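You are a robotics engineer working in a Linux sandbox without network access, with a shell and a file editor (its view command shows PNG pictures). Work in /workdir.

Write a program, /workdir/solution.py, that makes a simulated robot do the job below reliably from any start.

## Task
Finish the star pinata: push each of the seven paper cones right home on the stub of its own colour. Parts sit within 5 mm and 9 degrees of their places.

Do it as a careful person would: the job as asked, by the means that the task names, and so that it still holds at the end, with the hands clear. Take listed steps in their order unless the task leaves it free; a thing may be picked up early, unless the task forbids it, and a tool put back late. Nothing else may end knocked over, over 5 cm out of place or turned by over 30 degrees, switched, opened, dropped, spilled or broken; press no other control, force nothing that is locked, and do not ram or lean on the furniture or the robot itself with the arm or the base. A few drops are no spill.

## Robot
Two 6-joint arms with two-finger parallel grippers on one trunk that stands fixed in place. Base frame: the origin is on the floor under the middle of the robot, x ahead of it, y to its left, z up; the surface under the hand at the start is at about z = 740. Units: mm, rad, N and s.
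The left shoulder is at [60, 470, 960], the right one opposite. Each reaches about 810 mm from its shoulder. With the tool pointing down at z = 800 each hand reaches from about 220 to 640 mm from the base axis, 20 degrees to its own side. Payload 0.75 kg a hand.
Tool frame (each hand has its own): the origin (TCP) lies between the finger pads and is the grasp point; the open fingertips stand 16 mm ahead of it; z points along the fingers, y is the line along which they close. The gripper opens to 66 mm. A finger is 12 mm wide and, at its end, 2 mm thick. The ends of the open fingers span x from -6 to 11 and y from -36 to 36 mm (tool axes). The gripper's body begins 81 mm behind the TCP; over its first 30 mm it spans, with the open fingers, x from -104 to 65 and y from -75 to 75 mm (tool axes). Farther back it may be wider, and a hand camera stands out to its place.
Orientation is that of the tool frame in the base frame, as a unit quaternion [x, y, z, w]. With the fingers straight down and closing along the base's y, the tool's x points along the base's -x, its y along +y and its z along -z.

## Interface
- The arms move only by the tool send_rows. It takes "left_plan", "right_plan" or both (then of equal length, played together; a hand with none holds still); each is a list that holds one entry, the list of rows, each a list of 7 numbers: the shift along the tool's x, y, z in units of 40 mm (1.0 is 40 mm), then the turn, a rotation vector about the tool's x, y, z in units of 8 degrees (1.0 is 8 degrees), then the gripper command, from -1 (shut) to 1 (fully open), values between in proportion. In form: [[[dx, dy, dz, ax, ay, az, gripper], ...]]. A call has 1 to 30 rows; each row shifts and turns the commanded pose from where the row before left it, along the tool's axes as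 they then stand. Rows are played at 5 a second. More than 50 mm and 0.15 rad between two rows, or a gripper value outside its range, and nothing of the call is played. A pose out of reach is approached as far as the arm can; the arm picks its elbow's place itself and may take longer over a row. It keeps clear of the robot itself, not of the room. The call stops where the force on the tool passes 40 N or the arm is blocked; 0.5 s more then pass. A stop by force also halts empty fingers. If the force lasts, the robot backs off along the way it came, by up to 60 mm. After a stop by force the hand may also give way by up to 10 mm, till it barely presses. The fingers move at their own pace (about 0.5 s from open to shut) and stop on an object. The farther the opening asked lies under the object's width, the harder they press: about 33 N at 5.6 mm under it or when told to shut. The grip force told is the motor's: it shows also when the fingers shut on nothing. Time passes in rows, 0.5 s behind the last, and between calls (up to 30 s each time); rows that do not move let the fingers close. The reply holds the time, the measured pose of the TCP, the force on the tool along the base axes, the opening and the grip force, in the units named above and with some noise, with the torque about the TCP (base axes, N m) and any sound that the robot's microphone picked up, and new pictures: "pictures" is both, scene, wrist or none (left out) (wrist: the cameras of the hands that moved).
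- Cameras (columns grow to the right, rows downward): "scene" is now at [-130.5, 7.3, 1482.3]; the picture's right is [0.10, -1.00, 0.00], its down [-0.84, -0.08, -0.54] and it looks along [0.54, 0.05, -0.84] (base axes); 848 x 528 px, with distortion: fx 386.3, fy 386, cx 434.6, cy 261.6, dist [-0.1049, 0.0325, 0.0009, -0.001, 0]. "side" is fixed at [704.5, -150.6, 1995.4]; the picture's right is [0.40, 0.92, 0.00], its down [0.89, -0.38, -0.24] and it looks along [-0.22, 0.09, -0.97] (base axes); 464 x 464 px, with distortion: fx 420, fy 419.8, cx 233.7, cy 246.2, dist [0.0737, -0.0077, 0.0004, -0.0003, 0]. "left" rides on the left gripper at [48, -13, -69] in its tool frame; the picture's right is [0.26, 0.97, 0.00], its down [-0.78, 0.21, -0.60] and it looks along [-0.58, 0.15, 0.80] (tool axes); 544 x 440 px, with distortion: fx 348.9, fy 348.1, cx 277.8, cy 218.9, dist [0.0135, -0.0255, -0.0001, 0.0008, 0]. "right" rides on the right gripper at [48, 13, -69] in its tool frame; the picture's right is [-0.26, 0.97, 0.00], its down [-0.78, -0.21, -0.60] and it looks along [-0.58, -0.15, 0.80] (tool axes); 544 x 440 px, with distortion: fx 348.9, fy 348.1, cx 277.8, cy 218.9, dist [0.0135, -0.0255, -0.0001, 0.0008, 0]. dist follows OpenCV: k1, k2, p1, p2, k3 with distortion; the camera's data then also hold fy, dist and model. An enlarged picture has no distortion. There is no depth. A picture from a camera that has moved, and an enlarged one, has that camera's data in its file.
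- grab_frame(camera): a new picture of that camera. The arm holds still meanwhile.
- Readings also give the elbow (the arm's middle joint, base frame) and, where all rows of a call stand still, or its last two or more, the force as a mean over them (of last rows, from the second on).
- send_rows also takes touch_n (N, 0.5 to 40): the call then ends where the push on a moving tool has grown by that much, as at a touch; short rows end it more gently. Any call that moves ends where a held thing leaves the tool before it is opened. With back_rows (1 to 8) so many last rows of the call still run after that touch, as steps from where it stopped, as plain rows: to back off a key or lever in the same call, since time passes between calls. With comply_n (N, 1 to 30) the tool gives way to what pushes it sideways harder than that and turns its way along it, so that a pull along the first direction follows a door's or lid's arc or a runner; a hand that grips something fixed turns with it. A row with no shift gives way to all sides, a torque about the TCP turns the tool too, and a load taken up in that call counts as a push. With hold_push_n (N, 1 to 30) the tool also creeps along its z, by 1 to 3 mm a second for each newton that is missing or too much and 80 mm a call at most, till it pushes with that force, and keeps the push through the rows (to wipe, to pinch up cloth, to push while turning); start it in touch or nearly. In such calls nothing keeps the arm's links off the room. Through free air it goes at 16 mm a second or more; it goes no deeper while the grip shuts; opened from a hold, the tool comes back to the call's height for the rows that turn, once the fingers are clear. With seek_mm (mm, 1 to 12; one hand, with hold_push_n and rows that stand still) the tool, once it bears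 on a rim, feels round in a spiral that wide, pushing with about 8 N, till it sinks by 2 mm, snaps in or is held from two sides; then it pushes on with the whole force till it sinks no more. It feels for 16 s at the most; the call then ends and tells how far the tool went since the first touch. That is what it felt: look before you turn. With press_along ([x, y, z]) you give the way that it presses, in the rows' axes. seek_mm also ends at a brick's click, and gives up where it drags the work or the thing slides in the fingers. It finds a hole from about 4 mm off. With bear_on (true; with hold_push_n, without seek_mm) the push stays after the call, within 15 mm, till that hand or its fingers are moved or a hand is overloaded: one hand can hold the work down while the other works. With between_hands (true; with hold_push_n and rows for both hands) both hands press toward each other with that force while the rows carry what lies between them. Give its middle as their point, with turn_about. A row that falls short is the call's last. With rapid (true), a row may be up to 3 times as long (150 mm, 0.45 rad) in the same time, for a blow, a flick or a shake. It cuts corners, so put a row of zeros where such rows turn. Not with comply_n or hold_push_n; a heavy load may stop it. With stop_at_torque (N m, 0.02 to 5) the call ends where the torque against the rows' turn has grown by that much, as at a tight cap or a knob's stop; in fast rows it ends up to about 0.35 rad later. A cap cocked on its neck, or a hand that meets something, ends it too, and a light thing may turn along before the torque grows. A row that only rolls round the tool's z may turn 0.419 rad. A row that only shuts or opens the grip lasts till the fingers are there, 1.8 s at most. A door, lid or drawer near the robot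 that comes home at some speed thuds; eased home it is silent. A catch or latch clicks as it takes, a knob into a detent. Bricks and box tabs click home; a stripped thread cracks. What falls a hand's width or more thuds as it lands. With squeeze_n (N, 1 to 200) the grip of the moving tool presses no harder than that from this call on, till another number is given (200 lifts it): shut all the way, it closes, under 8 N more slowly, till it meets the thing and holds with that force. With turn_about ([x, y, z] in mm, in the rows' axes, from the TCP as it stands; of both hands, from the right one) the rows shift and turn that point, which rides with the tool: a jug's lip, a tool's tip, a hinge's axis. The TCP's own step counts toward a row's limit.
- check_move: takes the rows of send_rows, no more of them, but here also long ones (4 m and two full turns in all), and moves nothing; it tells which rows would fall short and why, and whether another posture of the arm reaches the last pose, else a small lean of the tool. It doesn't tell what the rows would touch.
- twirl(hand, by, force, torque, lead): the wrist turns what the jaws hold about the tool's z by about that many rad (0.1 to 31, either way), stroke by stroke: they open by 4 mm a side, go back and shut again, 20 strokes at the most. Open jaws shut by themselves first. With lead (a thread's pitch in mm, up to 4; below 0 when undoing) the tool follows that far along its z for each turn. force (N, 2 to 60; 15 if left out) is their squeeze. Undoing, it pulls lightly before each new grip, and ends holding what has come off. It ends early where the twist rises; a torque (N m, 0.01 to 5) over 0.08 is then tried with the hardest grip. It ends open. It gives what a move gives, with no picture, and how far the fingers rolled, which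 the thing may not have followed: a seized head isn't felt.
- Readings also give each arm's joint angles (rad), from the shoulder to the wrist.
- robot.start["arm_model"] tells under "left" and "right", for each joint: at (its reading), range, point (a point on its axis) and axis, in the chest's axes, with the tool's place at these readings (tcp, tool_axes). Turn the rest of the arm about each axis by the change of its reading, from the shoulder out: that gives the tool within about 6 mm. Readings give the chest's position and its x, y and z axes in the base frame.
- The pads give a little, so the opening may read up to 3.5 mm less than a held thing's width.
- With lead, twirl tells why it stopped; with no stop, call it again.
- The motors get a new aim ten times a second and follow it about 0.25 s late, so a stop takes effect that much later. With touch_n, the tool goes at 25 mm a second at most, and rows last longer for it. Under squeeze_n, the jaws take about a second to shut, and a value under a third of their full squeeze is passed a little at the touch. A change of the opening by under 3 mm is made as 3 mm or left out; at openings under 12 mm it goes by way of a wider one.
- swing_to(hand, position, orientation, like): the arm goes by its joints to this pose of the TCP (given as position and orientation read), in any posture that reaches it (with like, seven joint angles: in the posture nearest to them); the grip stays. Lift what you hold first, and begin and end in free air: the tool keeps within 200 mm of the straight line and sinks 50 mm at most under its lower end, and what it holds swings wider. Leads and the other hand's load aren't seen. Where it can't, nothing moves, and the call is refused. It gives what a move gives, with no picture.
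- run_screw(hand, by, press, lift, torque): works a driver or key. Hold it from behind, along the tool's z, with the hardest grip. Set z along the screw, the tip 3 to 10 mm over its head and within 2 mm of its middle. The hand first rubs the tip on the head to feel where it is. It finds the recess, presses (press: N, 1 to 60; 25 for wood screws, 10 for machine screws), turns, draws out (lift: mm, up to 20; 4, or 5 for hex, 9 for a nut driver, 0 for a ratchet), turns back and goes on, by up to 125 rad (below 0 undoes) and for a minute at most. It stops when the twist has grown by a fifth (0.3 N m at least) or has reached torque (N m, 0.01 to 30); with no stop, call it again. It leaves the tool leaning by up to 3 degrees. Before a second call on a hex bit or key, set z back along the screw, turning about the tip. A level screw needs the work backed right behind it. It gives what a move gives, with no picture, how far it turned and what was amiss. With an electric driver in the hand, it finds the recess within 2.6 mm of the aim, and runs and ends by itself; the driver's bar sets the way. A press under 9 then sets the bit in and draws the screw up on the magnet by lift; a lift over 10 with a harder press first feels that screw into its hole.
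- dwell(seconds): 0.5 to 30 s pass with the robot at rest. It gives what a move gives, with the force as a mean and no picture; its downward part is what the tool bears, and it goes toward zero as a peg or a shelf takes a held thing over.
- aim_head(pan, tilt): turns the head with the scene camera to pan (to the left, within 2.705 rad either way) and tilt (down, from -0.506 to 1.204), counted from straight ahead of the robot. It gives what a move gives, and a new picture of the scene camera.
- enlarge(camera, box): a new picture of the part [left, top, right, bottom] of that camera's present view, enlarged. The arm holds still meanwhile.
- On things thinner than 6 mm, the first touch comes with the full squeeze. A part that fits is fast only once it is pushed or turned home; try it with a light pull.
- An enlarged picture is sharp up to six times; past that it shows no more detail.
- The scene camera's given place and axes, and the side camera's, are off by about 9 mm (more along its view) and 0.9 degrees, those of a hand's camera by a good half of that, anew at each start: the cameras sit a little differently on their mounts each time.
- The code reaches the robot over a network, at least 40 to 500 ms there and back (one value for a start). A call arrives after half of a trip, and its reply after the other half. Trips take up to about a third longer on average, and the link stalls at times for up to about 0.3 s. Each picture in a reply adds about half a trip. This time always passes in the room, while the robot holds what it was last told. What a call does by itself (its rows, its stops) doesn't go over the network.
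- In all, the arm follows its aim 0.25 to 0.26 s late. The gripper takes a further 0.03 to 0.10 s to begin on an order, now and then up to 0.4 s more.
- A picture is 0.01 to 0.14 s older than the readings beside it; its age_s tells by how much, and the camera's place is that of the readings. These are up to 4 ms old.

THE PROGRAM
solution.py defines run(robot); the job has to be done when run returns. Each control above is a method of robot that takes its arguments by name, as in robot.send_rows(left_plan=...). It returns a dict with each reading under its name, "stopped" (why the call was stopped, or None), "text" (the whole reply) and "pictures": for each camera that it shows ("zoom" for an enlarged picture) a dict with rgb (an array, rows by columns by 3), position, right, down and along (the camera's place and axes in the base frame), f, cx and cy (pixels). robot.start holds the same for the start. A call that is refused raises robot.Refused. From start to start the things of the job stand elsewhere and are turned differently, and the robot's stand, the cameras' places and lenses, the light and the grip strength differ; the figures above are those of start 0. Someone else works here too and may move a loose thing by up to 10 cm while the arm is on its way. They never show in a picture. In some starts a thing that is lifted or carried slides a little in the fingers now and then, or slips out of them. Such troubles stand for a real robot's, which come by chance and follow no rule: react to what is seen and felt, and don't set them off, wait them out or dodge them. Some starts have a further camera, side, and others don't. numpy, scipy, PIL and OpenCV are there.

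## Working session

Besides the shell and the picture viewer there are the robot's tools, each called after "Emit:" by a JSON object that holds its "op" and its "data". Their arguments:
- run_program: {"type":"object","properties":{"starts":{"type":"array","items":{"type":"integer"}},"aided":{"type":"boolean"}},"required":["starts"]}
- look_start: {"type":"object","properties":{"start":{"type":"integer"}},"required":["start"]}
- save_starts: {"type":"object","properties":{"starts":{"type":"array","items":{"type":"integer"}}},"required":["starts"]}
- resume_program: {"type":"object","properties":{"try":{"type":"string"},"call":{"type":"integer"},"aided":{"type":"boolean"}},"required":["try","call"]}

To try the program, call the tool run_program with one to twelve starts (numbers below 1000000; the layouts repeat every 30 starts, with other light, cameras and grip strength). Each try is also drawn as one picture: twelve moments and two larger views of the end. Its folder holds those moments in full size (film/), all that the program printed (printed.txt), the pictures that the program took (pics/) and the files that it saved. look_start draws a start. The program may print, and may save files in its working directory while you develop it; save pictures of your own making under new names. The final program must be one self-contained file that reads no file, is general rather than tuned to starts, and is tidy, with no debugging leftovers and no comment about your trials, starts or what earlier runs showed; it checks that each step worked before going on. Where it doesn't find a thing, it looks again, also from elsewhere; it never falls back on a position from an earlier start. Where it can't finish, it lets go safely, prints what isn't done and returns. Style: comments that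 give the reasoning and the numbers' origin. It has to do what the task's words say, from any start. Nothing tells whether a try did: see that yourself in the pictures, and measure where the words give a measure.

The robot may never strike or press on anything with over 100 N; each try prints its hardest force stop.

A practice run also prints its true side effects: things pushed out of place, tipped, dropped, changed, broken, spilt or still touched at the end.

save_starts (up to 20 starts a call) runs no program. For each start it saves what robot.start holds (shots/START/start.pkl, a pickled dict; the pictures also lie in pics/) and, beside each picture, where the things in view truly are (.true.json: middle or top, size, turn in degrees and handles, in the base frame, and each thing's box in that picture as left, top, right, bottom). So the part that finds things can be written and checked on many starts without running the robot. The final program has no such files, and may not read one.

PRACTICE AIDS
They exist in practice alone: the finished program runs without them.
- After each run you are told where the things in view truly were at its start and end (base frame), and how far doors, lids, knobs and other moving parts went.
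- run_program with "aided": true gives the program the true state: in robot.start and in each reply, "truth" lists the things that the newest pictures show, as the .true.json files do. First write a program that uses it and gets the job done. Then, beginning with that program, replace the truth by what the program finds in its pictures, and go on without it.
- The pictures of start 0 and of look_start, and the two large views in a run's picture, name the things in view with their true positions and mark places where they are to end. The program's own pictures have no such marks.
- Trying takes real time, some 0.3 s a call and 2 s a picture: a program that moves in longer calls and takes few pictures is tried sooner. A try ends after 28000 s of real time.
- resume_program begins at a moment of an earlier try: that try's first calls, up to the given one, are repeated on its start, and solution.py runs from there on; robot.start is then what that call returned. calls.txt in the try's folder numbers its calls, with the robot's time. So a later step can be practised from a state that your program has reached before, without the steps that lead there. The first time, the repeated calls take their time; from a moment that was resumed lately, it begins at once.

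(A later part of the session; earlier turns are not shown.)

Emit:
{"op": "run_program", "data": {"starts": [3], "aided": true}}

```text
start 3: the program ran to its end; ended at 7 s after 7 calls; force stops 0; side effects: none; picture: runs/004_start3/film.png
truly, at the start (base frame, mm): pinata ball middle [407.0, 12.0, 849.0], turned 63.0 degrees; paper cone middle [376.0, -346.0, 801.0], turned -88.0 degrees; paper cone middle [330.0, 452.0, 801.0], turned 9.0 degrees; paper cone middle [371.0, -235.0, 801.0], turned 174.0 degrees; paper cone middle [540.0, -192.0, 801.0], turned -136.0 degrees; paper cone middle [267.0, 273.0, 801.0], turned -39.0 degrees; paper cone middle [366.0, 301.0, 801.0], turned -163.0 degrees; paper cone middle [269.0, 190.0, 801.0], turned -144.0 degrees
truly, at the end (base frame, mm): pinata ball middle [407.0, 12.0, 849.0], turned 63.0 degrees; paper cone middle [376.0, -346.0, 801.0], turned -88.0 degrees; paper cone middle [330.0, 452.0, 801.0], turned 9.0 degrees; paper cone middle [371.0, -235.0, 801.0], turned 174.0 degrees; paper cone middle [540.0, -192.0, 801.0], turned -136.0 degrees; paper cone middle [267.0, 273.0, 801.0], turned -39.0 degrees; paper cone middle [366.0, 301.0, 801.0], turned -163.0 degrees; paper cone middle [269.0, 190.0, 801.0], turned -144.0 degrees; steamer lid middle [395.0, 825.0, 766.0], turned -90.0 degrees
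101, 0.7]
[{'name': 'pinata ball', 'centre': [407.0, 12.0, 849.0], 'size': [197.0, 178.0, 219.0], 'yaw': 63.0, 'tilt': 0, 'foot_top_z': [740.0, 959.0]}, {'name': 'paper cone', 'centre': [376.0, -346.0, 801.0], 'size': [45.0, 45.0, 121.0], 'yaw': -88.0, 'tilt': 0, 'foot_top_z': [740.0, 861.0]}, {'name': 'paper cone', 'centre': [330.0, 452.0, 801.0], 'size': [45.0, 45.0, 121.0], 'yaw': 9.0, 'tilt': 0, 'foot_top_z': [740.0, 861.0]}, {'name': 'paper cone', 'centre': [371.0, -235.0, 801.0], 'size': [45.0, 45.0, 121.0], 'yaw': 174.0, 'tilt': 0, 'foot_top_z': [740.0, 861.0]}, {'name': 'paper cone', 'centre': [540.0, -192.0, 801.0], 'size': [45.0, 45.0, 121.0], 'yaw': -136.0, 'tilt': 0, 'foot_top_z': [740.0, 861.0]}, {'name': 'paper cone', 'centre': [267.0, 273.0, 801.0], 'size': [45.0, 45.0, 121.0], 'yaw': -39.0, 'tilt': 0, 'foot_top_z': [740.0, 861.0]}, {'name': 'paper cone', 'centre': [366.0, 301.0, 801.0], 'size': [45.0, 45.0, 121.0], 'yaw': -163.0, 'tilt': 0, 'foot_top_z': [740.0, 861.0]}, {'name': 'paper cone', 'centre': [269.0, 190.0, 801.0], 'size': [45.0, 45.0, 121.0], 'yaw': -144.0, 'tilt': 0, 'foot_top_z': [740.0, 861.0]}, {'name': 'steamer lid', 'centre': [395.0, 825.0, 766.0], 'size': [196.0, 196.0, 53.0], 'yaw': -90.0, 'tilt': 0, 'foot_top_z': [740.0, 793.0]}]
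4.29 times; it has an f, cx and cy of its own {'position': array([-112.7,   -9.5, 1508. ]), 'right': array([-0.1008, -0.9949,  0.    ]), 'down': array([-0.6406,  0.0649, -0.7651]), 'along': array([ 0.7612, -0.0771, -0.6439]), 'f': 1570.4, 'cx': 571.0, 'cy': -70.6, 'age_s': 0.026, 'rgb': (527, 848, 3)}
8.09 times; it has an f, cx and cy of its own {'position': array([-112.7,   -9.5, 1508. ]), 'right': array([-0.1008, -0.9949,  0.    ]), 'down': array([-0.6406,  0.0649, -0.7651]), 'along': array([ 0.7612, -0.0771, -0.6439]), 'f': 2959.1, 'cx': 1394.8, 'cy': -989.8, 'age_s': 0.044, 'rgb': (527, 848, 3)}
2.34 times; it has an f, cx and cy of its own {'position': array([-112.7,   -9.5, 1508. ]), 'right': array([-0.1008, -0.9949,  0.    ]), 'down': array([-0.6406,  0.0649, -0.7651]), 'along': array([ 0.7612, -0.0771, -0.6439]), 'f': 855.2, 'cx': 388.5, 'cy': 318.6, 'age_s': 0.032, 'rgb': (527, 848, 3)}
5.16 times; it has an f, cx and cy of its own {'position': array([-158.7,  -60.3, 2278.6]), 'right': array([ 0.1303, -0.9915,  0.    ]), 'down': array([-0.9202, -0.121 , -0.3722]), 'along': array([ 0.369 ,  0.0485, -0.9281]), 'f': 2566.5, 'cx': 230.4, 'cy': 227.7, 'age_s': 0.042, 'rgb': (464, 464, 3)}
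```

```bash
cd /workdir; ls -R runs/004_start3 | head -60; cat runs/004_start3/calls.txt; cut -c1-400 runs/004_start3/printed.txt | head -60
```

```text
runs/004_start3:
calls.txt
film
film.png
pics
printed.txt
solution.py

runs/004_start3/film:
00_0s.png
01_0s.png
02_4s.png
03_4s.png
04_4s.png
05_4s.png
06_5s.png
07_5s.png
08_5s.png
09_5s.png
10_7s.png
11_7s.png

runs/004_start3/pics:
000_left.json
000_left.png
000_right.json
000_right.png
000_scene.json
000_scene.png
000_side.json
000_side.png
001_left.json
001_left.png
001_right.json
001_right.png
001_scene.json
001_scene.png
002_scene.json
002_scene.png
003_zoom.json
003_zoom.png
004_zoom.json
004_zoom.png
005_zoom.json
005_zoom.png
006_zoom.json
006_zoom.png
007_side.json
007_side.png
1 3.6 s send_rows
2 5.3 s aim_head
3 5.7 s enlarge
4 6.0 s enlarge
5 6.3 s enlarge
6 6.7 s enlarge
7 7.0 s grab_frame
[{'name': 'pinata ball', 'centre': [407.0, 12.0, 849.0], 'size': [197.0, 178.0, 219.0], 'yaw': 63.0, 'tilt': 0, 'foot_top_z': [740.0, 959.0]}, {'name': 'paper cone', 'centre': [376.0, -346.0, 801.0], 'size': [45.0, 45.0, 121.0], 'yaw': -88.0, 'tilt': 0, 'foot_top_z': [740.0, 861.0]}, {'name': 'paper cone', 'centre': [330.0, 452.0, 801.0], 'size': [45.0, 45.0, 121.0], 'yaw': 9.0, 'tilt': 0, 'foot_t
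['Refused', 'start']
time: 3.6
left_position: [399.0, 596.9, 1097.7]
left_orientation: [0.0, 1.0, -0.002, -0.009]
left_wrist_force: [-4.4, -2.0, -3.7]
left_ft_torque: [0.05, -0.15, 0.03]
left_finger_gap: 65.9
left_grasp_force: 0.1
left_joint angles: [-0.358, 0.028, 0.0, 1.41, -0.002, 1.721, -0.358]
left_elbow: [123.9, 494.1, 1258.0]
right_position: [396.6, -600.7, 1091.9]
right_orientation: [-0.001, 1.0, 0.004, -0.007]
right_wrist_force: [-4.6, 1.4, -3.1]
right_ft_torque: [-0.11, -0.08, 0.0]
right_finger_gap: 65.9
right_grasp_force: 0.1
right_joint angles: [-0.372, 0.023, 0.0, 1.438, 0.003, 1.696, -0.374]
right_elbow: [122.1, -493.8, 1259.0]
left joints allow a turn about the tool's z of: [2.618, -3.316]
right joints allow a turn about the tool's z of: [3.316, -2.618]
chest position: [0.1, -0.1, 960.1]
chest axes: [[1.0, 0.0, 0.0], [0.0, 1.0, 0.0], [0.0, 0.0, 1.0]]
head pan, tilt: [0.019, 1.054]
time: 5.3
left_position: [399.4, 597.1, 1098.4]
left_orientation: [0.0, 1.0, -0.002, -0.009]
left_wrist_force: [-3.7, -1.9, -3.0]
left_ft_torque: [0.05, -0.16, -0.03]
left_finger_gap: 65.9
left_grasp_force: 0.2
left_joint angles: [-0.358, 0.03, 0.0, 1.407, -0.002, 1.723, -0.358]
left_elbow: [123.9, 494.1, 1258.0]
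right_position: [396.7, -600.8, 1092.2]
right_orientation: [-0.001, 1.0, 0.004, -0.006]
right_wrist_force: [-4.7, 1.8, -3.1]
right_ft_torque: [-0.06, -0.1, -0.01]
right_finger_gap: 65.9
right_grasp_force: 0.0
right_joint angles: [-0.372, 0.023, 0.0, 1.436, 0.003, 1.698, -0.374]
right_elbow: [122.1, -493.8, 1259.0]
chest position: [0.1, -0.1, 960.1]
chest axes: [[1.0, 0.0, 0.0], [0.0, 1.0, 0.0], [0.0, 0.0, 1.0]]
head pan, tilt: [-0.101, 0.7]
[{'name': 'pinata ball', 'centre': [407.0, 12.0, 849.0], 'size': [197.0, 178.0, 219.0], 'yaw': 63.0, 'tilt': 0, 'foot_top_z': [740.0, 959.0]}, {'name': 'paper cone', 'centre': [376.0, -346.0, 801.0], 'size': [45.0, 45.0, 121.0], 'yaw': -88.0, 'tilt': 0, 'foot_top_z': [740.0, 861.0]}, {'name': 'paper cone', 'centre': [330.0, 452.0, 801.0], 'size': [45.0, 45.0, 121.0], 'yaw': 9.0, 'tilt': 0, 'foot_t
4.29 times; it has an f, cx and cy of its own {'position': array([-112.7,   -9.5, 1508. ]), 'right': array([-0.1008, -0.9949,  0.    ]), 'down': array([-0.6406,  0.0649, -0.7651]), 'along': array([ 0.7612, -0.0771, -0.6439]), 'f': 1570.4, 'cx': 571.0, 'cy': -70.6, 'age_s': 0.026, 'rgb': (527, 848, 3)}
8.09 times; it has an f, cx and cy of its own {'position': array([-112.7,   -9.5, 1508. ]), 'right': array([-0.1008, -0.9949,  0.    ]), 'down': array([-0.6406,  0.0649, -0.7651]), 'along': array([ 0.7612, -0.0771, -0.6439]), 'f': 2959.1, 'cx': 1394.8, 'cy': -989.8, 'age_s': 0.044, 'rgb': (527, 848, 3)}
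2.34 times; it has an f, cx and cy of its own {'position': array([-112.7,   -9.5, 1508. ]), 'right': array([-0.1008, -0.9949,  0.    ]), 'down': array([-0.6406,  0.0649, -0.7651]), 'along': array([ 0.7612, -0.0771, -0.6439]), 'f': 855.2, 'cx': 388.5, 'cy': 318.6, 'age_s': 0.032, 'rgb': (527, 848, 3)}
5.16 times; it has an f, cx and cy of its own {'position': array([-158.7,  -60.3, 2278.6]), 'right': array([ 0.1303, -0.9915,  0.    ]), 'down': array([-0.9202, -0.121 , -0.3722]), 'along': array([ 0.369 ,  0.0485, -0.9281]), 'f': 2566.5, 'cx': 230.4, 'cy': 227.7, 'age_s': 0.042, 'rgb': (464, 464, 3)}
```

View /workdir/runs/004_start3/pics/003_zoom.png

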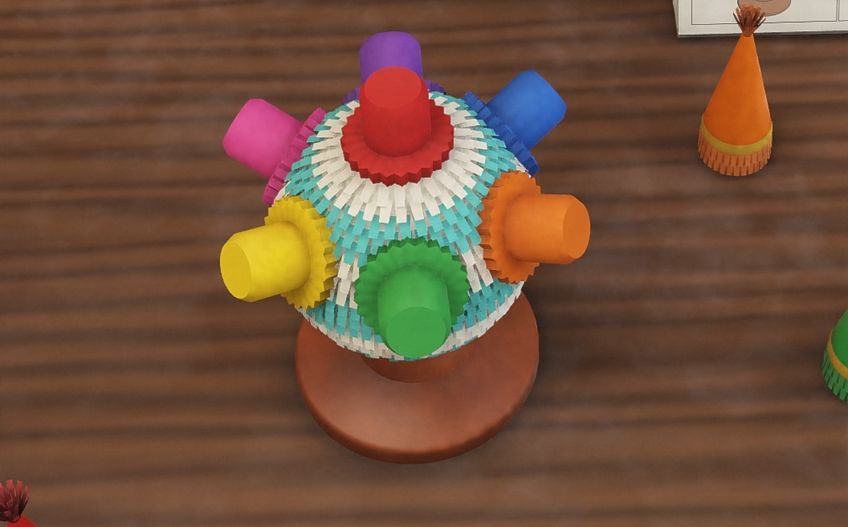

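View /workdir/runs/004_start3/pics/004_zoom.png

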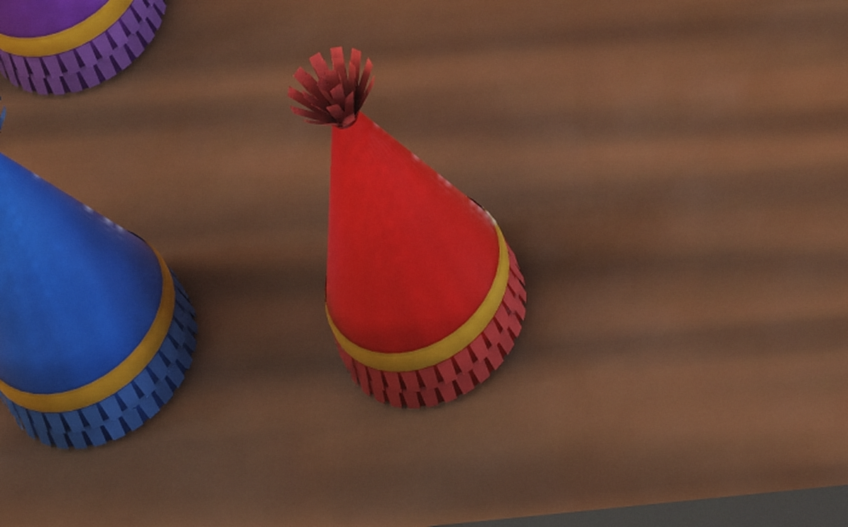

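View /workdir/runs/004_start3/pics/005_zoom.png

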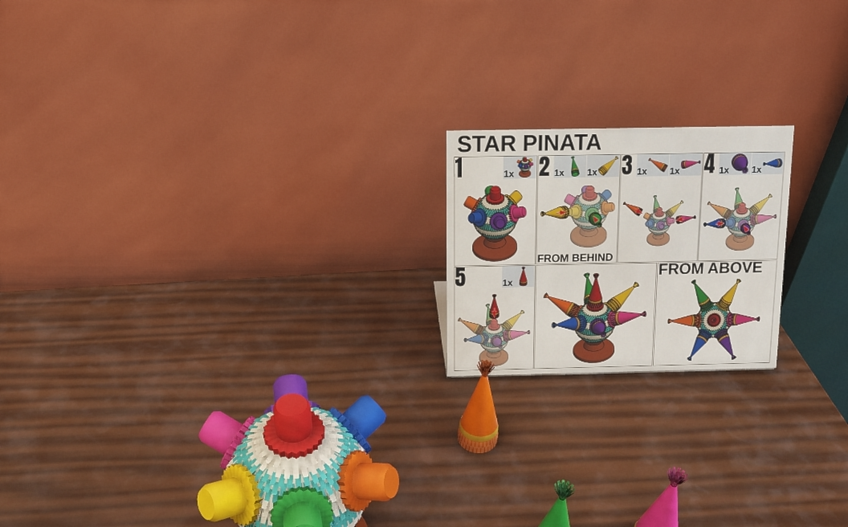

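View /workdir/runs/004_start3/pics/006_zoom.png

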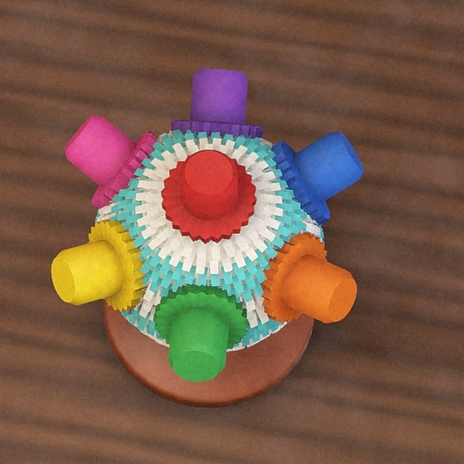

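View /workdir/runs/004_start3/film.png

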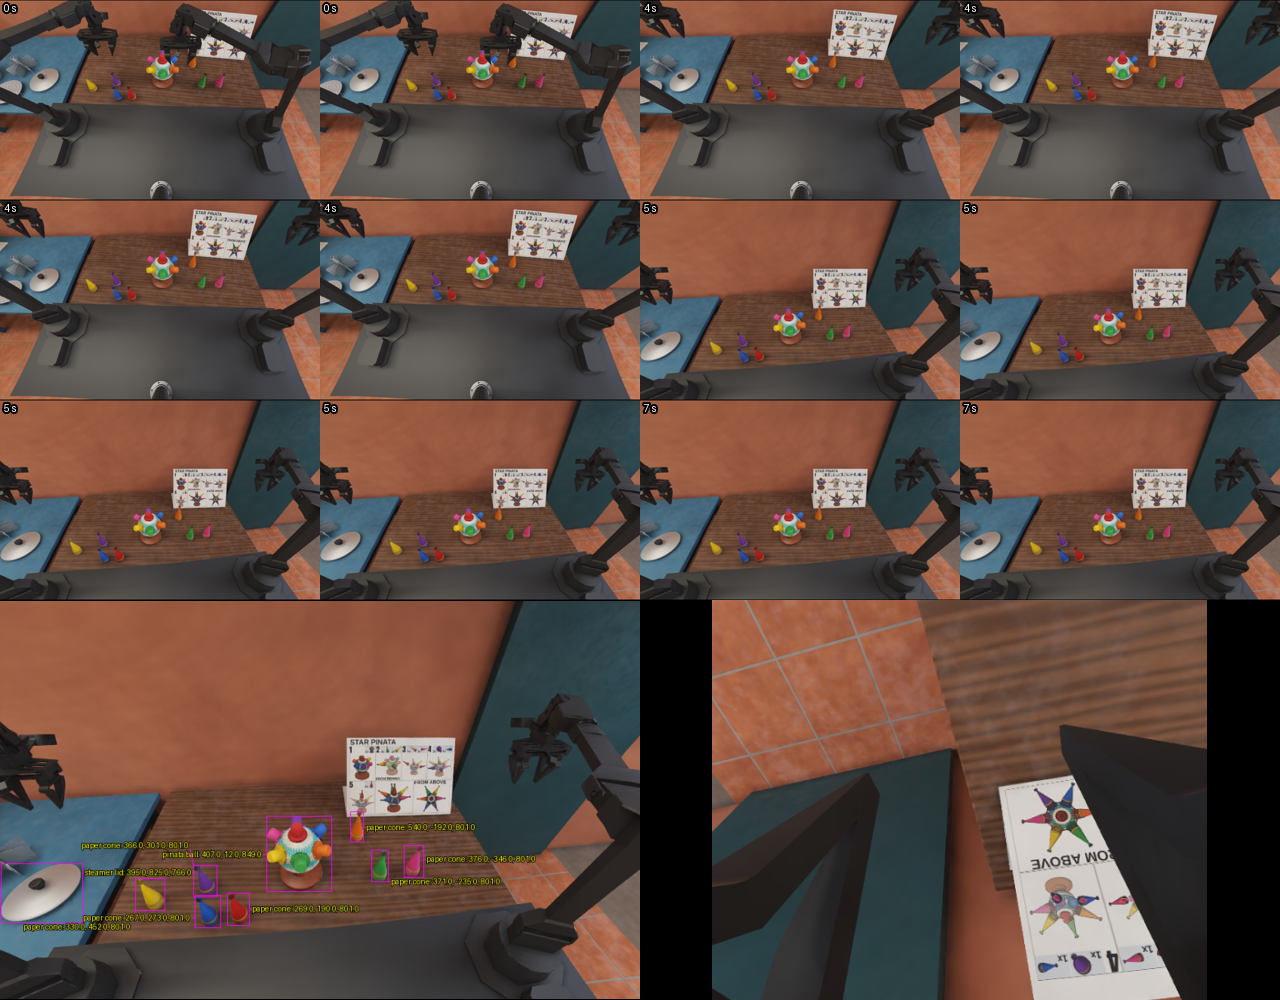

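```bash
mkdir -p /workdir/dev; cd /workdir/dev; cat > lib0.py <<'E'
import numpy as np, cv2, pickle
from scipy.spatial.transform import Rotation as Rot
np.set_printoptions(precision=2,suppress=True,linewidth=200)
def rv(v): return Rot.from_rotvec(v).as_matrix()
def lg(R): return Rot.from_matrix(R).as_rotvec()
def mk(R,p):
    T=np.eye(4);T[:3,:3]=R;T[:3,3]=p;return T
def unit(v): v=np.array(v,float); return v/np.linalg.norm(v)
def proj(p,X):
    d=np.array(X,float)-p['position']
    c=np.array([d@p['right'],d@p['down'],d@p['along']])
    u,_=cv2.projectPoints(c[None],np.zeros(3),np.zeros(3),np.array([[p['f'],0,p['cx']],[0,p.get('fy',p['f']),p['cy']],[0,0,1]]),np.array(p.get('dist',np.zeros(5)),float))
    return u[0,0]
J=[0,1,3,4,5,6]
class Kin:
    def __init__(s,m):
        s.at=np.array(m['at'])[J]; s.ax=np.array([unit(m['axis'][j]) for j in J]); s.pt=np.array(m['point'])[J]+[0,0,960]
        s.rng=np.array(m['range'])[J]
        s.T0=mk(Rot.from_matrix(np.array(m['tool_axes']).T).as_matrix(),np.array(m['tcp'])+[0,0,960])
    def fk(s,q,full=False):
        T=np.eye(4);A=[];P=[]
        for i in range(6):
            A.append(T[:3,:3]@s.ax[i]);P.append(T[:3,:3]@s.pt[i]+T[:3,3])
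            R=rv(s.ax[i]*(q[i]-s.at[i])); T=T@mk(R,s.pt[i]-R@s.pt[i])
        T=T@s.T0
        return (T,np.array(A),np.array(P)) if full else T
    def ik(s,G,q):
        q=np.array(q,float)
        for it in range(100):
            T,A,P=s.fk(q,True)
            e=np.r_[G[:3,3]-T[:3,3],200*lg(G[:3,:3]@T[:3,:3].T)]
            if np.abs(e).max()<0.05: return q
            Jm=np.vstack([np.cross(A,T[:3,3]-P).T,200*A.T])
            d=np.linalg.solve(Jm.T@Jm+100*np.eye(6),Jm.T@e)
            q=np.clip(q+d*min(1,0.3/np.abs(d).max()),s.rng[:,0],s.rng[:,1])
        return None
def tool(p,z,x):
    z=unit(z);x=np.array(x,float);x=unit(x-z*(x@z));return mk(np.c_[x,np.cross(z,x),z],p)
class Bot:
    def __init__(s,robot,model=None):
        s.r=robot; s.last=robot.start; s.kin={h:Kin((model or robot.start['arm_model'])[h]) for h in('left','right')}
        s.cmd={h:s.pose(h) for h in s.kin}; s.g={h:1.0 for h in s.kin}
    def pose(s,h): return mk(Rot.from_quat(s.last[h+'_orientation']).as_matrix(),s.last[h+'_position'])
    def q(s,h): return np.array(s.last[h+'_joint angles'])[J]
    def rows(s,h,Ts,g=None):
        out=[];T=s.cmd[h]
        if g is not None: s.g[h]=g
        for G in Ts:
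            D=np.linalg.inv(T)@G
            out.append([float(v) for v in np.r_[D[:3,3]/40,np.degrees(lg(D[:3,:3]))/8,s.g[h]]]);T=G
        s.cmd[h]=T
        return out
    def line(s,h,G,step=30,ang=0.12):
        T=s.cmd[h];w=lg(T[:3,:3].T@G[:3,:3]);d=G[:3,3]-T[:3,3]
        n=int(max(1,np.ceil(np.linalg.norm(d)/step),np.ceil(np.linalg.norm(w)/ang)))
        return [mk(T[:3,:3]@rv(w*k/n),T[:3,3]+d*k/n) for k in range(1,n+1)]
    def send(s,h,Ts,g=None,**kw):
        for k in range(0,len(Ts),30):
            k2=dict(kw)
            if k+30<len(Ts): k2.pop('pictures',None)
            s.last=s.r.send_rows(**{h+'_plan':[s.rows(h,Ts[k:k+30],g)]},**k2)
            if s.last['stopped']: print('STOP',s.last['stopped']);break
        return s.last
    def move(s,h,G,step=30,ang=0.12,g=None,**kw):
        r=s.send(h,s.line(h,G,step,ang),g,**kw); s.show(h); return r
    def grip(s,h,g,n=3,**kw):
        r=s.send(h,[s.cmd[h]]*n,g,**kw); s.show(h); return r
    def show(s,h):
        P=s.pose(h);C=s.cmd[h];r=s.last
        extra=[l for l in r['text'].split('\n') if not l.startswith(('left','right','time','chest','head'))]
        print(f"t{r['time']} {h} p",P[:3,3],'err',P[:3,3]-C[:3,3],np.degrees(lg(P[:3,:3]@C[:3,:3].T)),'F',r[h+'_wrist_force'],'gap',r[h+'_finger_gap'],r[h+'_grasp_force'],'q',s.q(h),extra)
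    def truth(s,name=None):
        T=s.last.get('truth') or []
        return [t for t in T if name is None or t['name']==name]
    def zoom(s,cam,p,X,w):
        u=proj(p,X);H,W=p['rgb'].shape[:2];h=w*H/W
        u=np.clip(u,[w,h],[W-w,H-h])
        return s.r.enlarge(camera=cam,box=[int(u[0]-w),int(u[1]-h),int(u[0]+w),int(u[1]+h)])
E
cat > e1.py <<'E'
def run(robot):
    b=Bot(robot); B=np.array(b.truth('pinata ball')[0]['centre'])
    b.move('left',tool([400,600,1100],[0,0,-1],[-1,0,0]))
    # hand shape from several sides
    r=robot.aim_head(pan=0,tilt=0.75); sc=r['pictures']['scene']; side=robot.start['pictures']['side']
    G=tool([300,-60,1080],[0,1,0],[-0.77,0,-0.64])
    b.move('right',tool([300,-60,1080],[0,0.7,-0.7],[0,-0.7,-0.7]))
    b.move('right',tool([300,-60,1080],[0,1,0],[0,0,-1]))
    b.move('right',G)
    b.zoom('scene',sc,[300,-140,1080],110)
    b.move('right',tool([300,-60,1080],[0,1,0],[0.64,0,-0.77]))
    b.zoom('scene',sc,[300,-140,1080],110)
    b.move('right',tool([300,-60,1080],[0,1,0],[0,0,-1]))
    d=unit([B[0]-60,B[1]+470,0]); z=unit(d*np.sin(0.35)+[0,0,-np.cos(0.35)])
    P=np.array([B[0],B[1],948])
    b.move('right',tool(P+[0,0,90],z,-d),pictures='wrist')
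    b.move('right',tool(P+[0,0,40],z,-d),step=10,pictures='wrist')
    b.move('right',tool(P,z,-d),step=10,pictures='both')
    print(b.truth('pinata ball'))
    b.grip('right',-1,5,pictures='both',squeeze_n=200)
    print(b.truth('pinata ball'))
    b.move('right',tool(P+[0,0,30],z,-d),step=5,pictures='both')
    print(b.truth('pinata ball'))
    b.last=robot.dwell(seconds=1); b.show('right')
    b.zoom('scene',sc,P-[0,0,40],90)
    for k in range(1,4):
        R=rv([0,0,0.3*k]); b.move('right',tool(P+[0,0,30],R@z,R@-d),ang=0.05,pictures='scene')
        print(b.truth('pinata ball'))
    b.move('right',tool(P,R@z,R@-d),step=5,pictures='scene')
    print(b.truth('pinata ball'))
    b.grip('right',1,4)
    b.move('right',tool(P+[0,0,90],R@z,R@-d),step=15,pictures='both')
    print(b.truth('pinata ball'))
E
cat lib0.py e1.py > ../solution.py
```

```text
(no output)
```

Emit:
{"op": "run_program", "data": {"starts": [3], "aided": true}}

```text
start 3: the program ran to its end; ended at 44 s after 22 calls; force stops 0; side effects: none; picture: runs/005_start3/film.png
truly, at the start (base frame, mm): pinata ball middle [407.0, 12.0, 849.0], turned 63.0 degrees; paper cone middle [376.0, -346.0, 801.0], turned -88.0 degrees; paper cone middle [330.0, 452.0, 801.0], turned 9.0 degrees; paper cone middle [371.0, -235.0, 801.0], turned 174.0 degrees; paper cone middle [540.0, -192.0, 801.0], turned -136.0 degrees; paper cone middle [267.0, 273.0, 801.0], turned -39.0 degrees; paper cone middle [366.0, 301.0, 801.0], turned -163.0 degrees; paper cone middle [269.0, 190.0, 801.0], turned -144.0 degrees
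truly, at the end (base frame, mm): pinata ball middle [398.0, 8.0, 849.0], turned 116.0 degrees; paper cone middle [376.0, -346.0, 801.0], turned -88.0 degrees; paper cone middle [330.0, 452.0, 801.0], turned 9.0 degrees; paper cone middle [371.0, -235.0, 801.0], turned 174.0 degrees; paper cone middle [540.0, -192.0, 801.0], turned -136.0 degrees; paper cone middle [267.0, 273.0, 801.0], turned -39.0 degrees; paper cone middle [366.0, 301.0, 801.0], turned -163.0 degrees; paper cone middle [269.0, 190.0, 801.0], turned -144.0 degrees; steamer lid middle [395.0, 825.0, 766.0], turned -90.0 degrees
re': [407.0, 12.0, 849.0], 'size': [197.0, 178.0, 219.0], 'yaw': 63.0, 'tilt': 0, 'foot_top_z': [740.0, 959.0]}]
t27.6 right p [402.8  14.5 941.8] err [-4.2  2.5 -6.2] [-0.31  1.01  0.03] F [4.3, 8.0, 2.8] gap 51.4 33.0 q [0.95 0.65 1.02 0.01 1.13 0.  ] []
[{'name': 'pinata ball', 'centre': [407.0, 13.0, 849.0], 'size': [197.0, 178.0, 219.0], 'yaw': 63.0, 'tilt': 0, 'foot_top_z': [740.0, 959.0]}]
t29.7 right p [402.6   8.4 957.1] err [ -4.4  -3.6 -20.9] [-2.05  1.79  0.22] F [-5.9, -8.7, -14.4] gap 51.1 32.3 q [ 0.95  0.65  0.97  0.01  1.22 -0.  ] []
[{'name': 'pinata ball', 'centre': [407.0, 6.0, 865.0], 'size': [197.0, 178.0, 219.0], 'yaw': 64.0, 'tilt': 0, 'foot_top_z': [755.0, 975.0]}]
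t31.6 right p [402.8   8.5 957.2] err [ -4.2  -3.5 -20.8] [-2.05  1.79  0.22] F [-5.3, -7.3, -14.1] gap 51.1 32.4 q [ 0.95  0.65  0.97  0.01  1.22 -0.  ] []
t33.9 right p [404.1   7.6 959.9] err [ -2.9  -4.4 -18.1] [-1.9   1.58 -0.23] F [-8.1, -10.4, -15.3] gap 51.1 32.5 q [ 0.91  0.67  0.93  0.12  1.26 -0.35] []
[{'name': 'pinata ball', 'centre': [406.0, 7.0, 868.0], 'size': [197.0, 178.0, 219.0], 'yaw': 81.0, 'tilt': 1, 'foot_top_z': [756.0, 979.0]}]
t35.9 right p [405.5   7.4 960.2] err [ -1.5  -4.6 -17.8] [-2.04  1.4  -0.36] F [-8.4, -11.0, -15.0] gap 51.1 32.6 q [ 0.87  0.72  0.84  0.21  1.35 -0.69] []
[{'name': 'pinata ball', 'centre': [404.0, 8.0, 869.0], 'size': [197.0, 178.0, 219.0], 'yaw': 98.0, 'tilt': 2, 'foot_top_z': [754.0, 983.0]}]
t38.1 right p [406.4   7.7 961.3] err [ -0.6  -4.3 -16.7] [-2.03  0.86 -0.26] F [-8.9, -10.4, -15.2] gap 51.1 32.7 q [ 0.85  0.81  0.67  0.28  1.5  -0.98] []
[{'name': 'pinata ball', 'centre': [403.0, 7.0, 870.0], 'size': [197.0, 178.0, 219.0], 'yaw': 116.0, 'tilt': 3, 'foot_top_z': [754.0, 986.0]}]
t40.2 right p [402.6  13.2 943. ] err [-4.4  1.2 -5. ] [-0.93  0.87  0.06] F [3.6, 4.0, 6.7] gap 51.1 32.5 q [ 0.86  0.8   0.76  0.29  1.41 -1.01] []
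[{'name': 'pinata ball', 'centre': [401.0, 10.0, 852.0], 'size': [197.0, 178.0, 219.0], 'yaw': 116.0, 'tilt': 2, 'foot_top_z': [739.0, 965.0]}]
t41.9 right p [404.8  13.5 942.2] err [-2.2  1.5 -5.8] [-0.38  0.43  0.12] F [5.1, 5.7, 2.0] gap 65.9 0.0 q [ 0.85  0.79  0.77  0.3   1.4  -1.02] []
t43.8 right p [ 404.6   10.  1021.7] err [ -2.4  -2.  -16.3] [-0.07  0.06  0.13] F [-4.3, -3.8, 0.2] gap 65.9 0.1 q [ 0.85  0.9   0.3   0.29  1.74 -0.92] []
[{'name': 'pinata ball', 'centre': [398.0, 8.0, 849.0], 'size': [197.0, 178.0, 219.0], 'yaw': 116.0, 'tilt': 0, 'foot_top_z': [740.0, 959.0]}]
```

```bash
cd /workdir; ls runs/005_start3/pics | grep png | tr '\n' ' '; grep -v centre runs/005_start3/printed.txt | head -14; cat > dev/mont.py <<'E'
import sys,cv2,numpy as np
out,cols,w=sys.argv[1],int(sys.argv[2]),int(sys.argv[3])
ims=[]
for f in sys.argv[4:]:
    im=cv2.imread(f)
    im=cv2.resize(im,(w,int(im.shape[0]*w/im.shape[1])),interpolation=cv2.INTER_AREA)
    cv2.putText(im,f.split('/')[-1][:-4],(3,14),0,0.45,(255,255,255),1);ims.append(im)
rows=[]
for i in range(0,len(ims),cols):
    g=ims[i:i+cols];h=max(x.shape[0] for x in g)
    r=np.zeros((h,w*cols,3),np.uint8)
    for k,x in enumerate(g): r[:x.shape[0],k*w:(k+1)*w]=x
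    rows.append(r)
cv2.imwrite(out,np.vstack(rows))
E
cd runs/005_start3/pics; python3 /workdir/dev/mont.py /workdir/pics/m.png 2 800 *zoom.png 005_right.png
```

```text
000_left.png 000_right.png 000_scene.png 000_side.png 002_scene.png 007_zoom.png 010_zoom.png 012_right.png 014_right.png 015_right.png 015_scene.png 016_right.png 016_scene.png 017_right.png 017_scene.png 019_zoom.png 020_scene.png 021_scene.png 022_scene.png 023_scene.png 025_right.png 025_scene.png t3.1 left p [ 397.5  597.2 1098. ] err [-2.5 -2.8 -2. ] [-0.57  0.46  0.11] F [-4.3, -2.0, -3.7] gap 65.9 0.1 q [-0.36  0.02  1.42  0.01  1.71 -0.36] []
t8.3 right p [ 301.5  -59.7 1076.4] err [ 1.5  0.3 -3.6] [-0.1   0.16 -0.37] F [3.0, 4.9, 1.3] gap 65.9 0.1 q [ 0.84  0.02  1.69  0.64  0.9  -0.99] []
t10.5 right p [ 299.   -60.7 1085.9] err [-1.  -0.7  5.9] [ 0.34 -0.46  0.34] F [0.2, 0.9, 2.8] gap 65.9 0.0 q [ 0.72  0.05  2.14  2.04  1.01 -2.33] []
t12.8 right p [ 299.2  -61.1 1084.7] err [-0.8 -1.1  4.7] [ 0.56 -0.37  0.12] F [-2.2, -0.7, 0.4] gap 65.9 0.1 q [ 0.72  0.05  2.14  2.04  1.01 -1.46] []
t16.6 right p [ 299.1  -61.1 1083. ] err [-0.9 -1.1  3. ] [0.28 0.47 0.22] F [-1.4, -0.9, 0.5] gap 65.9 0.0 q [ 0.72  0.05  2.14  2.04  1.01 -3.02] []
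t18.8 right p [ 299.7  -61.1 1083.2] err [-0.3 -1.1  3.2] [ 0.4  -0.29 -0.06] F [1.7, 1.5, 0.0] gap 65.9 0.0 q [ 0.72  0.05  2.15  2.05  1.01 -2.34] []
t22.0 right p [ 406.6   10.5 1038.4] err [-0.4 -1.5  0.4] [ 0.07  0.3  -0.08] F [-5.4, -6.8, -3.4] gap 65.9 0.1 q [ 0.94  0.66  0.68  0.01  1.45 -0.  ] []
t23.8 right p [407.6  12.2 975.1] err [  0.6   0.2 -12.9] [-1.13  1.12 -0.09] F [7.5, 9.7, 2.1] gap 65.9 0.1 q [0.95 0.66 0.9  0.   1.26 0.  ] []
t25.4 right p [406.5  11.8 941.1] err [-0.5 -0.2 -6.9] [-0.72  0.81 -0.04] F [6.5, 8.0, 2.2] gap 65.9 0.2 q [0.95 0.66 1.02 0.   1.14 0.  ] []
t27.6 right p [402.8  14.5 941.8] err [-4.2  2.5 -6.2] [-0.31  1.01  0.03] F [4.3, 8.0, 2.8] gap 51.4 33.0 q [0.95 0.65 1.02 0.01 1.13 0.  ] []
t29.7 right p [402.6   8.4 957.1] err [ -4.4  -3.6 -20.9] [-2.05  1.79  0.22] F [-5.9, -8.7, -14.4] gap 51.1 32.3 q [ 0.95  0.65  0.97  0.01  1.22 -0.  ] []
t31.6 right p [402.8   8.5 957.2] err [ -4.2  -3.5 -20.8] [-2.05  1.79  0.22] F [-5.3, -7.3, -14.1] gap 51.1 32.4 q [ 0.95  0.65  0.97  0.01  1.22 -0.  ] []
t33.9 right p [404.1   7.6 959.9] err [ -2.9  -4.4 -18.1] [-1.9   1.58 -0.23] F [-8.1, -10.4, -15.3] gap 51.1 32.5 q [ 0.91  0.67  0.93  0.12  1.26 -0.35] []
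t35.9 right p [405.5   7.4 960.2] err [ -1.5  -4.6 -17.8] [-2.04  1.4  -0.36] F [-8.4, -11.0, -15.0] gap 51.1 32.6 q [ 0.87  0.72  0.84  0.21  1.35 -0.69] [][ WARN:0@0.083] global loadsave.cpp:275 findDecoder imread_('005_right.png'): can't open/read file: check file path/integrity
Traceback (most recent call last):
  File "/workdir/dev/mont.py", line 6, in <module>
    im=cv2.resize(im,(w,int(im.shape[0]*w/im.shape[1])),interpolation=cv2.INTER_AREA)
                            ^^^^^^^^
AttributeError: 'NoneType' object has no attribute 'shape'
```

View /workdir/pics/m.png

```text
The path /workdir/pics/m.png does not exist. Please provide a valid path.
```

```bash
cd /workdir/runs/005_start3/pics; python3 /workdir/dev/mont.py /workdir/pics/m.png 3 620 *zoom.png 012_right.png 014_right.png 016_right.png
```

```text
(no output)
```

View /workdir/pics/m.png

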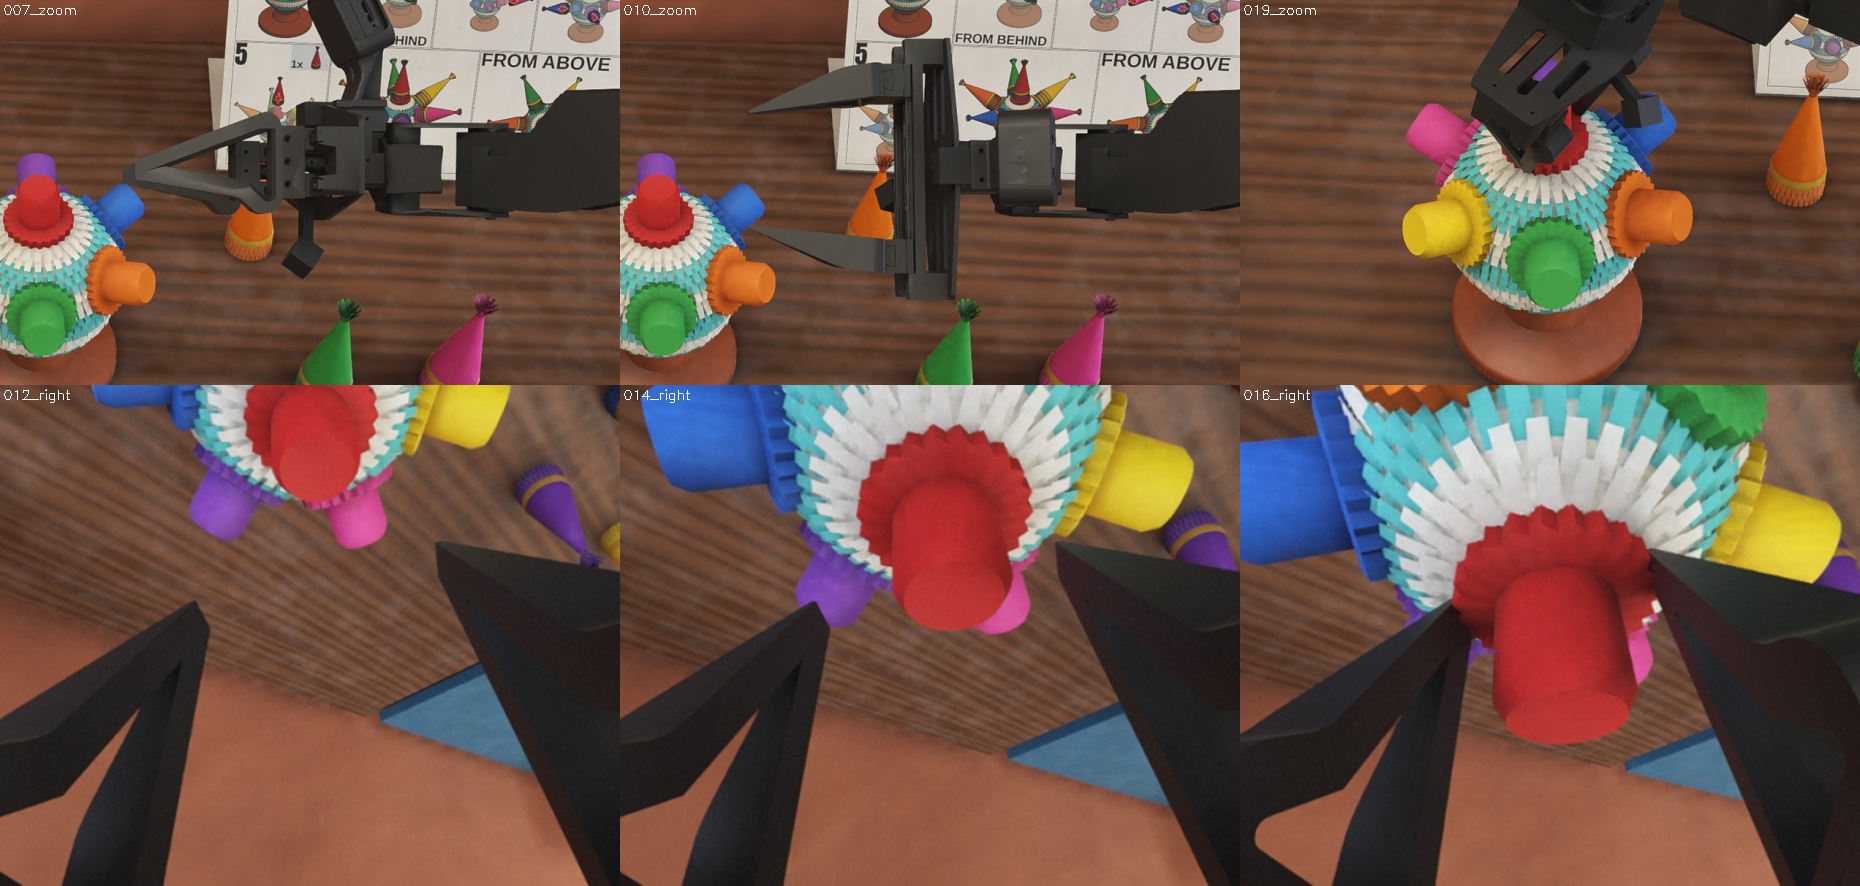

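```bash
cd /workdir/dev; cat >> lib0.py <<'E'
    def settle(s,h,G,n=2,**kw):
        for k in range(n):
            P=s.pose(h);C=s.cmd[h]
            N=mk(G[:3,:3]@P[:3,:3].T@C[:3,:3],C[:3,3]+G[:3,3]-P[:3,3])
            s.move(h,N,step=8,ang=0.03,**(kw if k==n-1 else {}))
def grasp(c,az,th=np.radians(47),hh=15,d=4):
    dd=np.array([np.cos(az),np.sin(az),0]);z=dd*np.sin(th)+[0,0,-np.cos(th)]
    return tool(np.array([c[0],c[1],740+hh])-d*z,z,[0,0,-1])
def sh(T,v): return mk(T[:3,:3],T[:3,3]+v)
E
cat > e2.py <<'E'
def run(robot):
    b=Bot(robot); B=np.array(b.truth('pinata ball')[0]['centre'])
    b.move('left',tool([400,600,1100],[0,0,-1],[-1,0,0]))
    r=robot.aim_head(pan=0,tilt=0.8); sc=r['pictures']['scene']; side=robot.start['pictures']['side']
    cones=[t for t in r['truth'] if t['name']=='paper cone']
    c=np.array(cones[2]['centre'])
    def tr():
        print([(t['centre'],t['yaw'],t['tilt']) for t in b.truth() if t['name']=='paper cone' and np.hypot(t['centre'][0]-c[0],t['centre'][1]-c[1])<60 or t['centre'][2]>870])
    az=np.arctan2(c[1]+470,c[0]-60)
    G=grasp(c,az)
    b.move('right',sh(G,[0,0,220]),pictures='wrist')
    b.move('right',sh(G,-G[:3,2]*90+[0,0,60]),pictures='wrist')
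    b.move('right',sh(G,-G[:3,2]*50+[0,0,20]),step=10,pictures='wrist')
    b.settle('right',sh(G,-G[:3,2]*50+[0,0,20]),1,pictures='wrist')
    b.zoom('scene',sc,c,70)
    b.move('right',sh(b.cmd['right'],G[:3,2]*40+[0,0,-15]),step=6)
    b.settle('right',G,2,pictures='wrist');tr()
    b.zoom('scene',sc,c,70)
    b.grip('right',-1,5,pictures='both',squeeze_n=200);tr()
    b.move('right',sh(G,[0,0,150]),step=15,pictures='both');tr()
    robot.enlarge(camera='right',box=[150,100,400,302])
    # show the mouth to the head camera
    P=np.array([330,-150,1100]); v=unit(sc['position']-P)
    b.move('right',sh(G,[0,0,300]))
    u=np.array([-np.sin(np.radians(47)),0,-np.cos(np.radians(47))])
    T=tool(P,[0,0.8,0.6],[-1,0,0])
    b.move('right',tool(P,[0,1,0],[0,0,-1]))
    b.move('right',tool(P,[0,1,0],[-0.64,0,-0.77]))
    b.zoom('scene',sc,P,90)
    b.move('right',tool(P,[0,1,0],[-0.77,0,0.64]))
    b.zoom('scene',sc,P,90)
    b.move('right',tool(P,unit([-0.35,1,0.3]),[-0.77,0,0.64]))
    b.zoom('scene',sc,P,70)
E
cat lib0.py e2.py > ../solution.py
```

```text
(no output)
```

Emit:
{"op": "run_program", "data": {"starts": [2], "aided": true}}

```text
start 2: the program ran to its end; ended at 36 s after 22 calls; force stops 0; side effects: pinata green broken; pinata green is still touched; picture: runs/006_start2/film.png
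truly, at the start (base frame, mm): pinata ball middle [504.0, 33.0, 849.0], turned 59.0 degrees; paper cone middle [476.0, -409.0, 801.0], turned 1.0 degrees; paper cone middle [572.0, 308.0, 801.0], turned 96.0 degrees; paper cone middle [323.0, -171.0, 801.0], turned 39.0 degrees; paper cone middle [576.0, -221.0, 801.0], turned 160.0 degrees; paper cone middle [389.0, 272.0, 801.0], turned -122.0 degrees; paper cone middle [703.0, 344.0, 801.0], turned -133.0 degrees; paper cone middle [460.0, 283.0, 801.0], turned -93.0 degrees; steamer lid middle [495.0, 825.0, 766.0], turned -90.0 degrees; steamer rack middle [385.0, 1020.0, 814.0], turned -90.0 degrees
truly, at the end (base frame, mm): pinata ball middle [504.0, 33.0, 849.0], turned 59.0 degrees; paper cone middle [476.0, -409.0, 801.0], turned 1.0 degrees; paper cone middle [572.0, 308.0, 801.0], turned 96.0 degrees; paper cone middle [364.0, -173.0, 1081.0], turned 79.0 degrees; paper cone middle [576.0, -221.0, 801.0], turned 160.0 degrees; paper cone middle [389.0, 272.0, 801.0], turned -122.0 degrees; paper cone middle [703.0, 344.0, 801.0], turned -133.0 degrees; paper cone middle [460.0, 283.0, 801.0], turned -93.0 degrees; steamer lid middle [495.0, 825.0, 766.0], turned -90.0 degrees
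t2.1 left p [ 397.9  600.2 1099.5] err [-2.1  0.2 -0.5] [ 0.34  0.23 -0.23] F [-4.7, -1.3, -2.8] gap 65.9 0.0 q [-0.36  0.02  1.42 -0.01  1.71 -0.37] []
t6.4 right p [ 319.8 -172.4  976.8] err [-1.27  0.8  -0.93] [-0.02  0.33 -0.07] F [3.6, 4.6, 0.2] gap 65.9 0.0 q [ 0.85 -0.23  2.33 -0.01  0.22  0.01] []
t8.1 right p [ 277.8 -219.9  884. ] err [0.2  2.72 4.89] [ 0.89 -0.33 -0.21] F [-0.2, 0.8, 2.7] gap 65.9 0.1 q [ 0.86 -0.15  2.69  0.02 -0.23 -0.01] []
t10.6 right p [ 294.9 -200.7  813.6] err [-2.02 -0.05  1.77] [ 0.31  0.2  -0.08] F [-2.3, -2.9, 2.6] gap 65.9 0.1 q [ 0.85  0.24  2.62  0.   -0.54  0.01] []
t11.6 right p [ 296.4 -199.9  812. ] err [-2.53  0.71  1.94] [ 0.44  0.2  -0.16] F [-1.5, -1.7, 3.0] gap 65.9 0.2 q [ 0.85  0.24  2.62  0.01 -0.54 -0.  ] []
t14.7 right p [ 316.8 -178.3  770.1] err [-1.45  0.34  2.32] [ 0.32  0.31 -0.32] F [-0.8, -2.2, 3.8] gap 65.9 0.0 q [ 0.85  0.47  2.49  0.01 -0.64 -0.  ] []
t15.9 right p [ 322.  -172.3  758.1] err [-0.52  1.24  2.7 ] [ 0.03  0.24 -0.32] F [-2.2, -0.8, 3.2] gap 65.9 0.0 q [ 0.85  0.52  2.45  0.01 -0.65 -0.01] []
t16.9 right p [ 322.2 -170.8  758.5] err [0.61 3.64 3.47] [ 0.44 -0.06  0.24] F [-0.1, 0.3, 2.4] gap 65.9 0.1 q [ 0.85  0.53  2.45 -0.01 -0.67  0.  ] []
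[([323.0, -171.0, 801.0], 39.0, 0)]
t19.4 right p [ 323.2 -170.6  758.7] err [1.61 3.84 3.67] [ 0.96 -0.4  -0.29] F [1.0, 1.5, 2.7] gap 36.3 23.8 q [ 0.85  0.53  2.45 -0.01 -0.68  0.01] ['heard: crack']
[([333.0, -181.0, 802.0], 38.0, 4)]
t22.6 right p [ 318.8 -175.4  900.5] err [-2.27 -2.2  -7.23] [-0.09  0.58 -0.17] F [0.2, -0.1, -3.9] gap 36.3 24.0 q [ 0.85 -0.04  2.45 -0.02 -0.08  0.02] []
[([326.0, -184.0, 944.0], 39.0, 6)]
t25.0 right p [ 318.7 -174.8 1048.5] err [-2.37 -1.6  -9.23] [-0.39  0.4   0.08] F [0.3, 1.3, -3.0] gap 36.3 23.6 q [ 0.85 -0.33  2.16 -0.    0.5   0.  ] []
t27.7 right p [ 326.3 -152.5 1098.2] err [-3.7 -2.5 -1.8] [ 0.    0.23 -0.  ] F [-3.3, -1.2, -0.1] gap 36.3 23.6 q [ 0.42 -0.06  2.22  1.81  1.23 -2.19] []
t29.7 right p [ 326.1 -152.2 1098.6] err [-3.9 -2.2 -1.4] [0.29 0.4  0.14] F [-2.7, -0.8, -2.4] gap 36.3 23.8 q [ 0.42 -0.06  2.21  1.81  1.23 -1.5 ] []
t33.6 right p [ 327.9 -151.8 1099.5] err [-2.1 -1.8 -0.5] [ 0.3  -0.04 -0.11] F [-0.6, -0.9, -0.6] gap 36.3 23.9 q [ 0.42 -0.06  2.21  1.81  1.23  0.07] []
t35.6 right p [ 327.9 -152.5 1099.5] err [-2.1 -2.5 -0.5] [-0.04  0.53 -0.41] F [-4.2, -2.1, 0.4] gap 36.3 24.0 q [ 0.39  0.23  2.04  1.82  1.7  -0.04] []
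```

```bash
cd /workdir/runs/006_start2/pics; ls | grep png | tr '\n' ' '; python3 /workdir/dev/mont.py /workdir/pics/m.png 4 480 $(ls *.png | grep -E 'right|zoom' | grep -v ^000)
```

```text
000_left.png 000_right.png 000_scene.png 000_side.png 002_scene.png 003_right.png 004_right.png 005_right.png 007_right.png 008_zoom.png 012_right.png 013_zoom.png 014_right.png 014_scene.png 015_right.png 015_scene.png 016_zoom.png 021_zoom.png 024_zoom.png 026_zoom.png 
```

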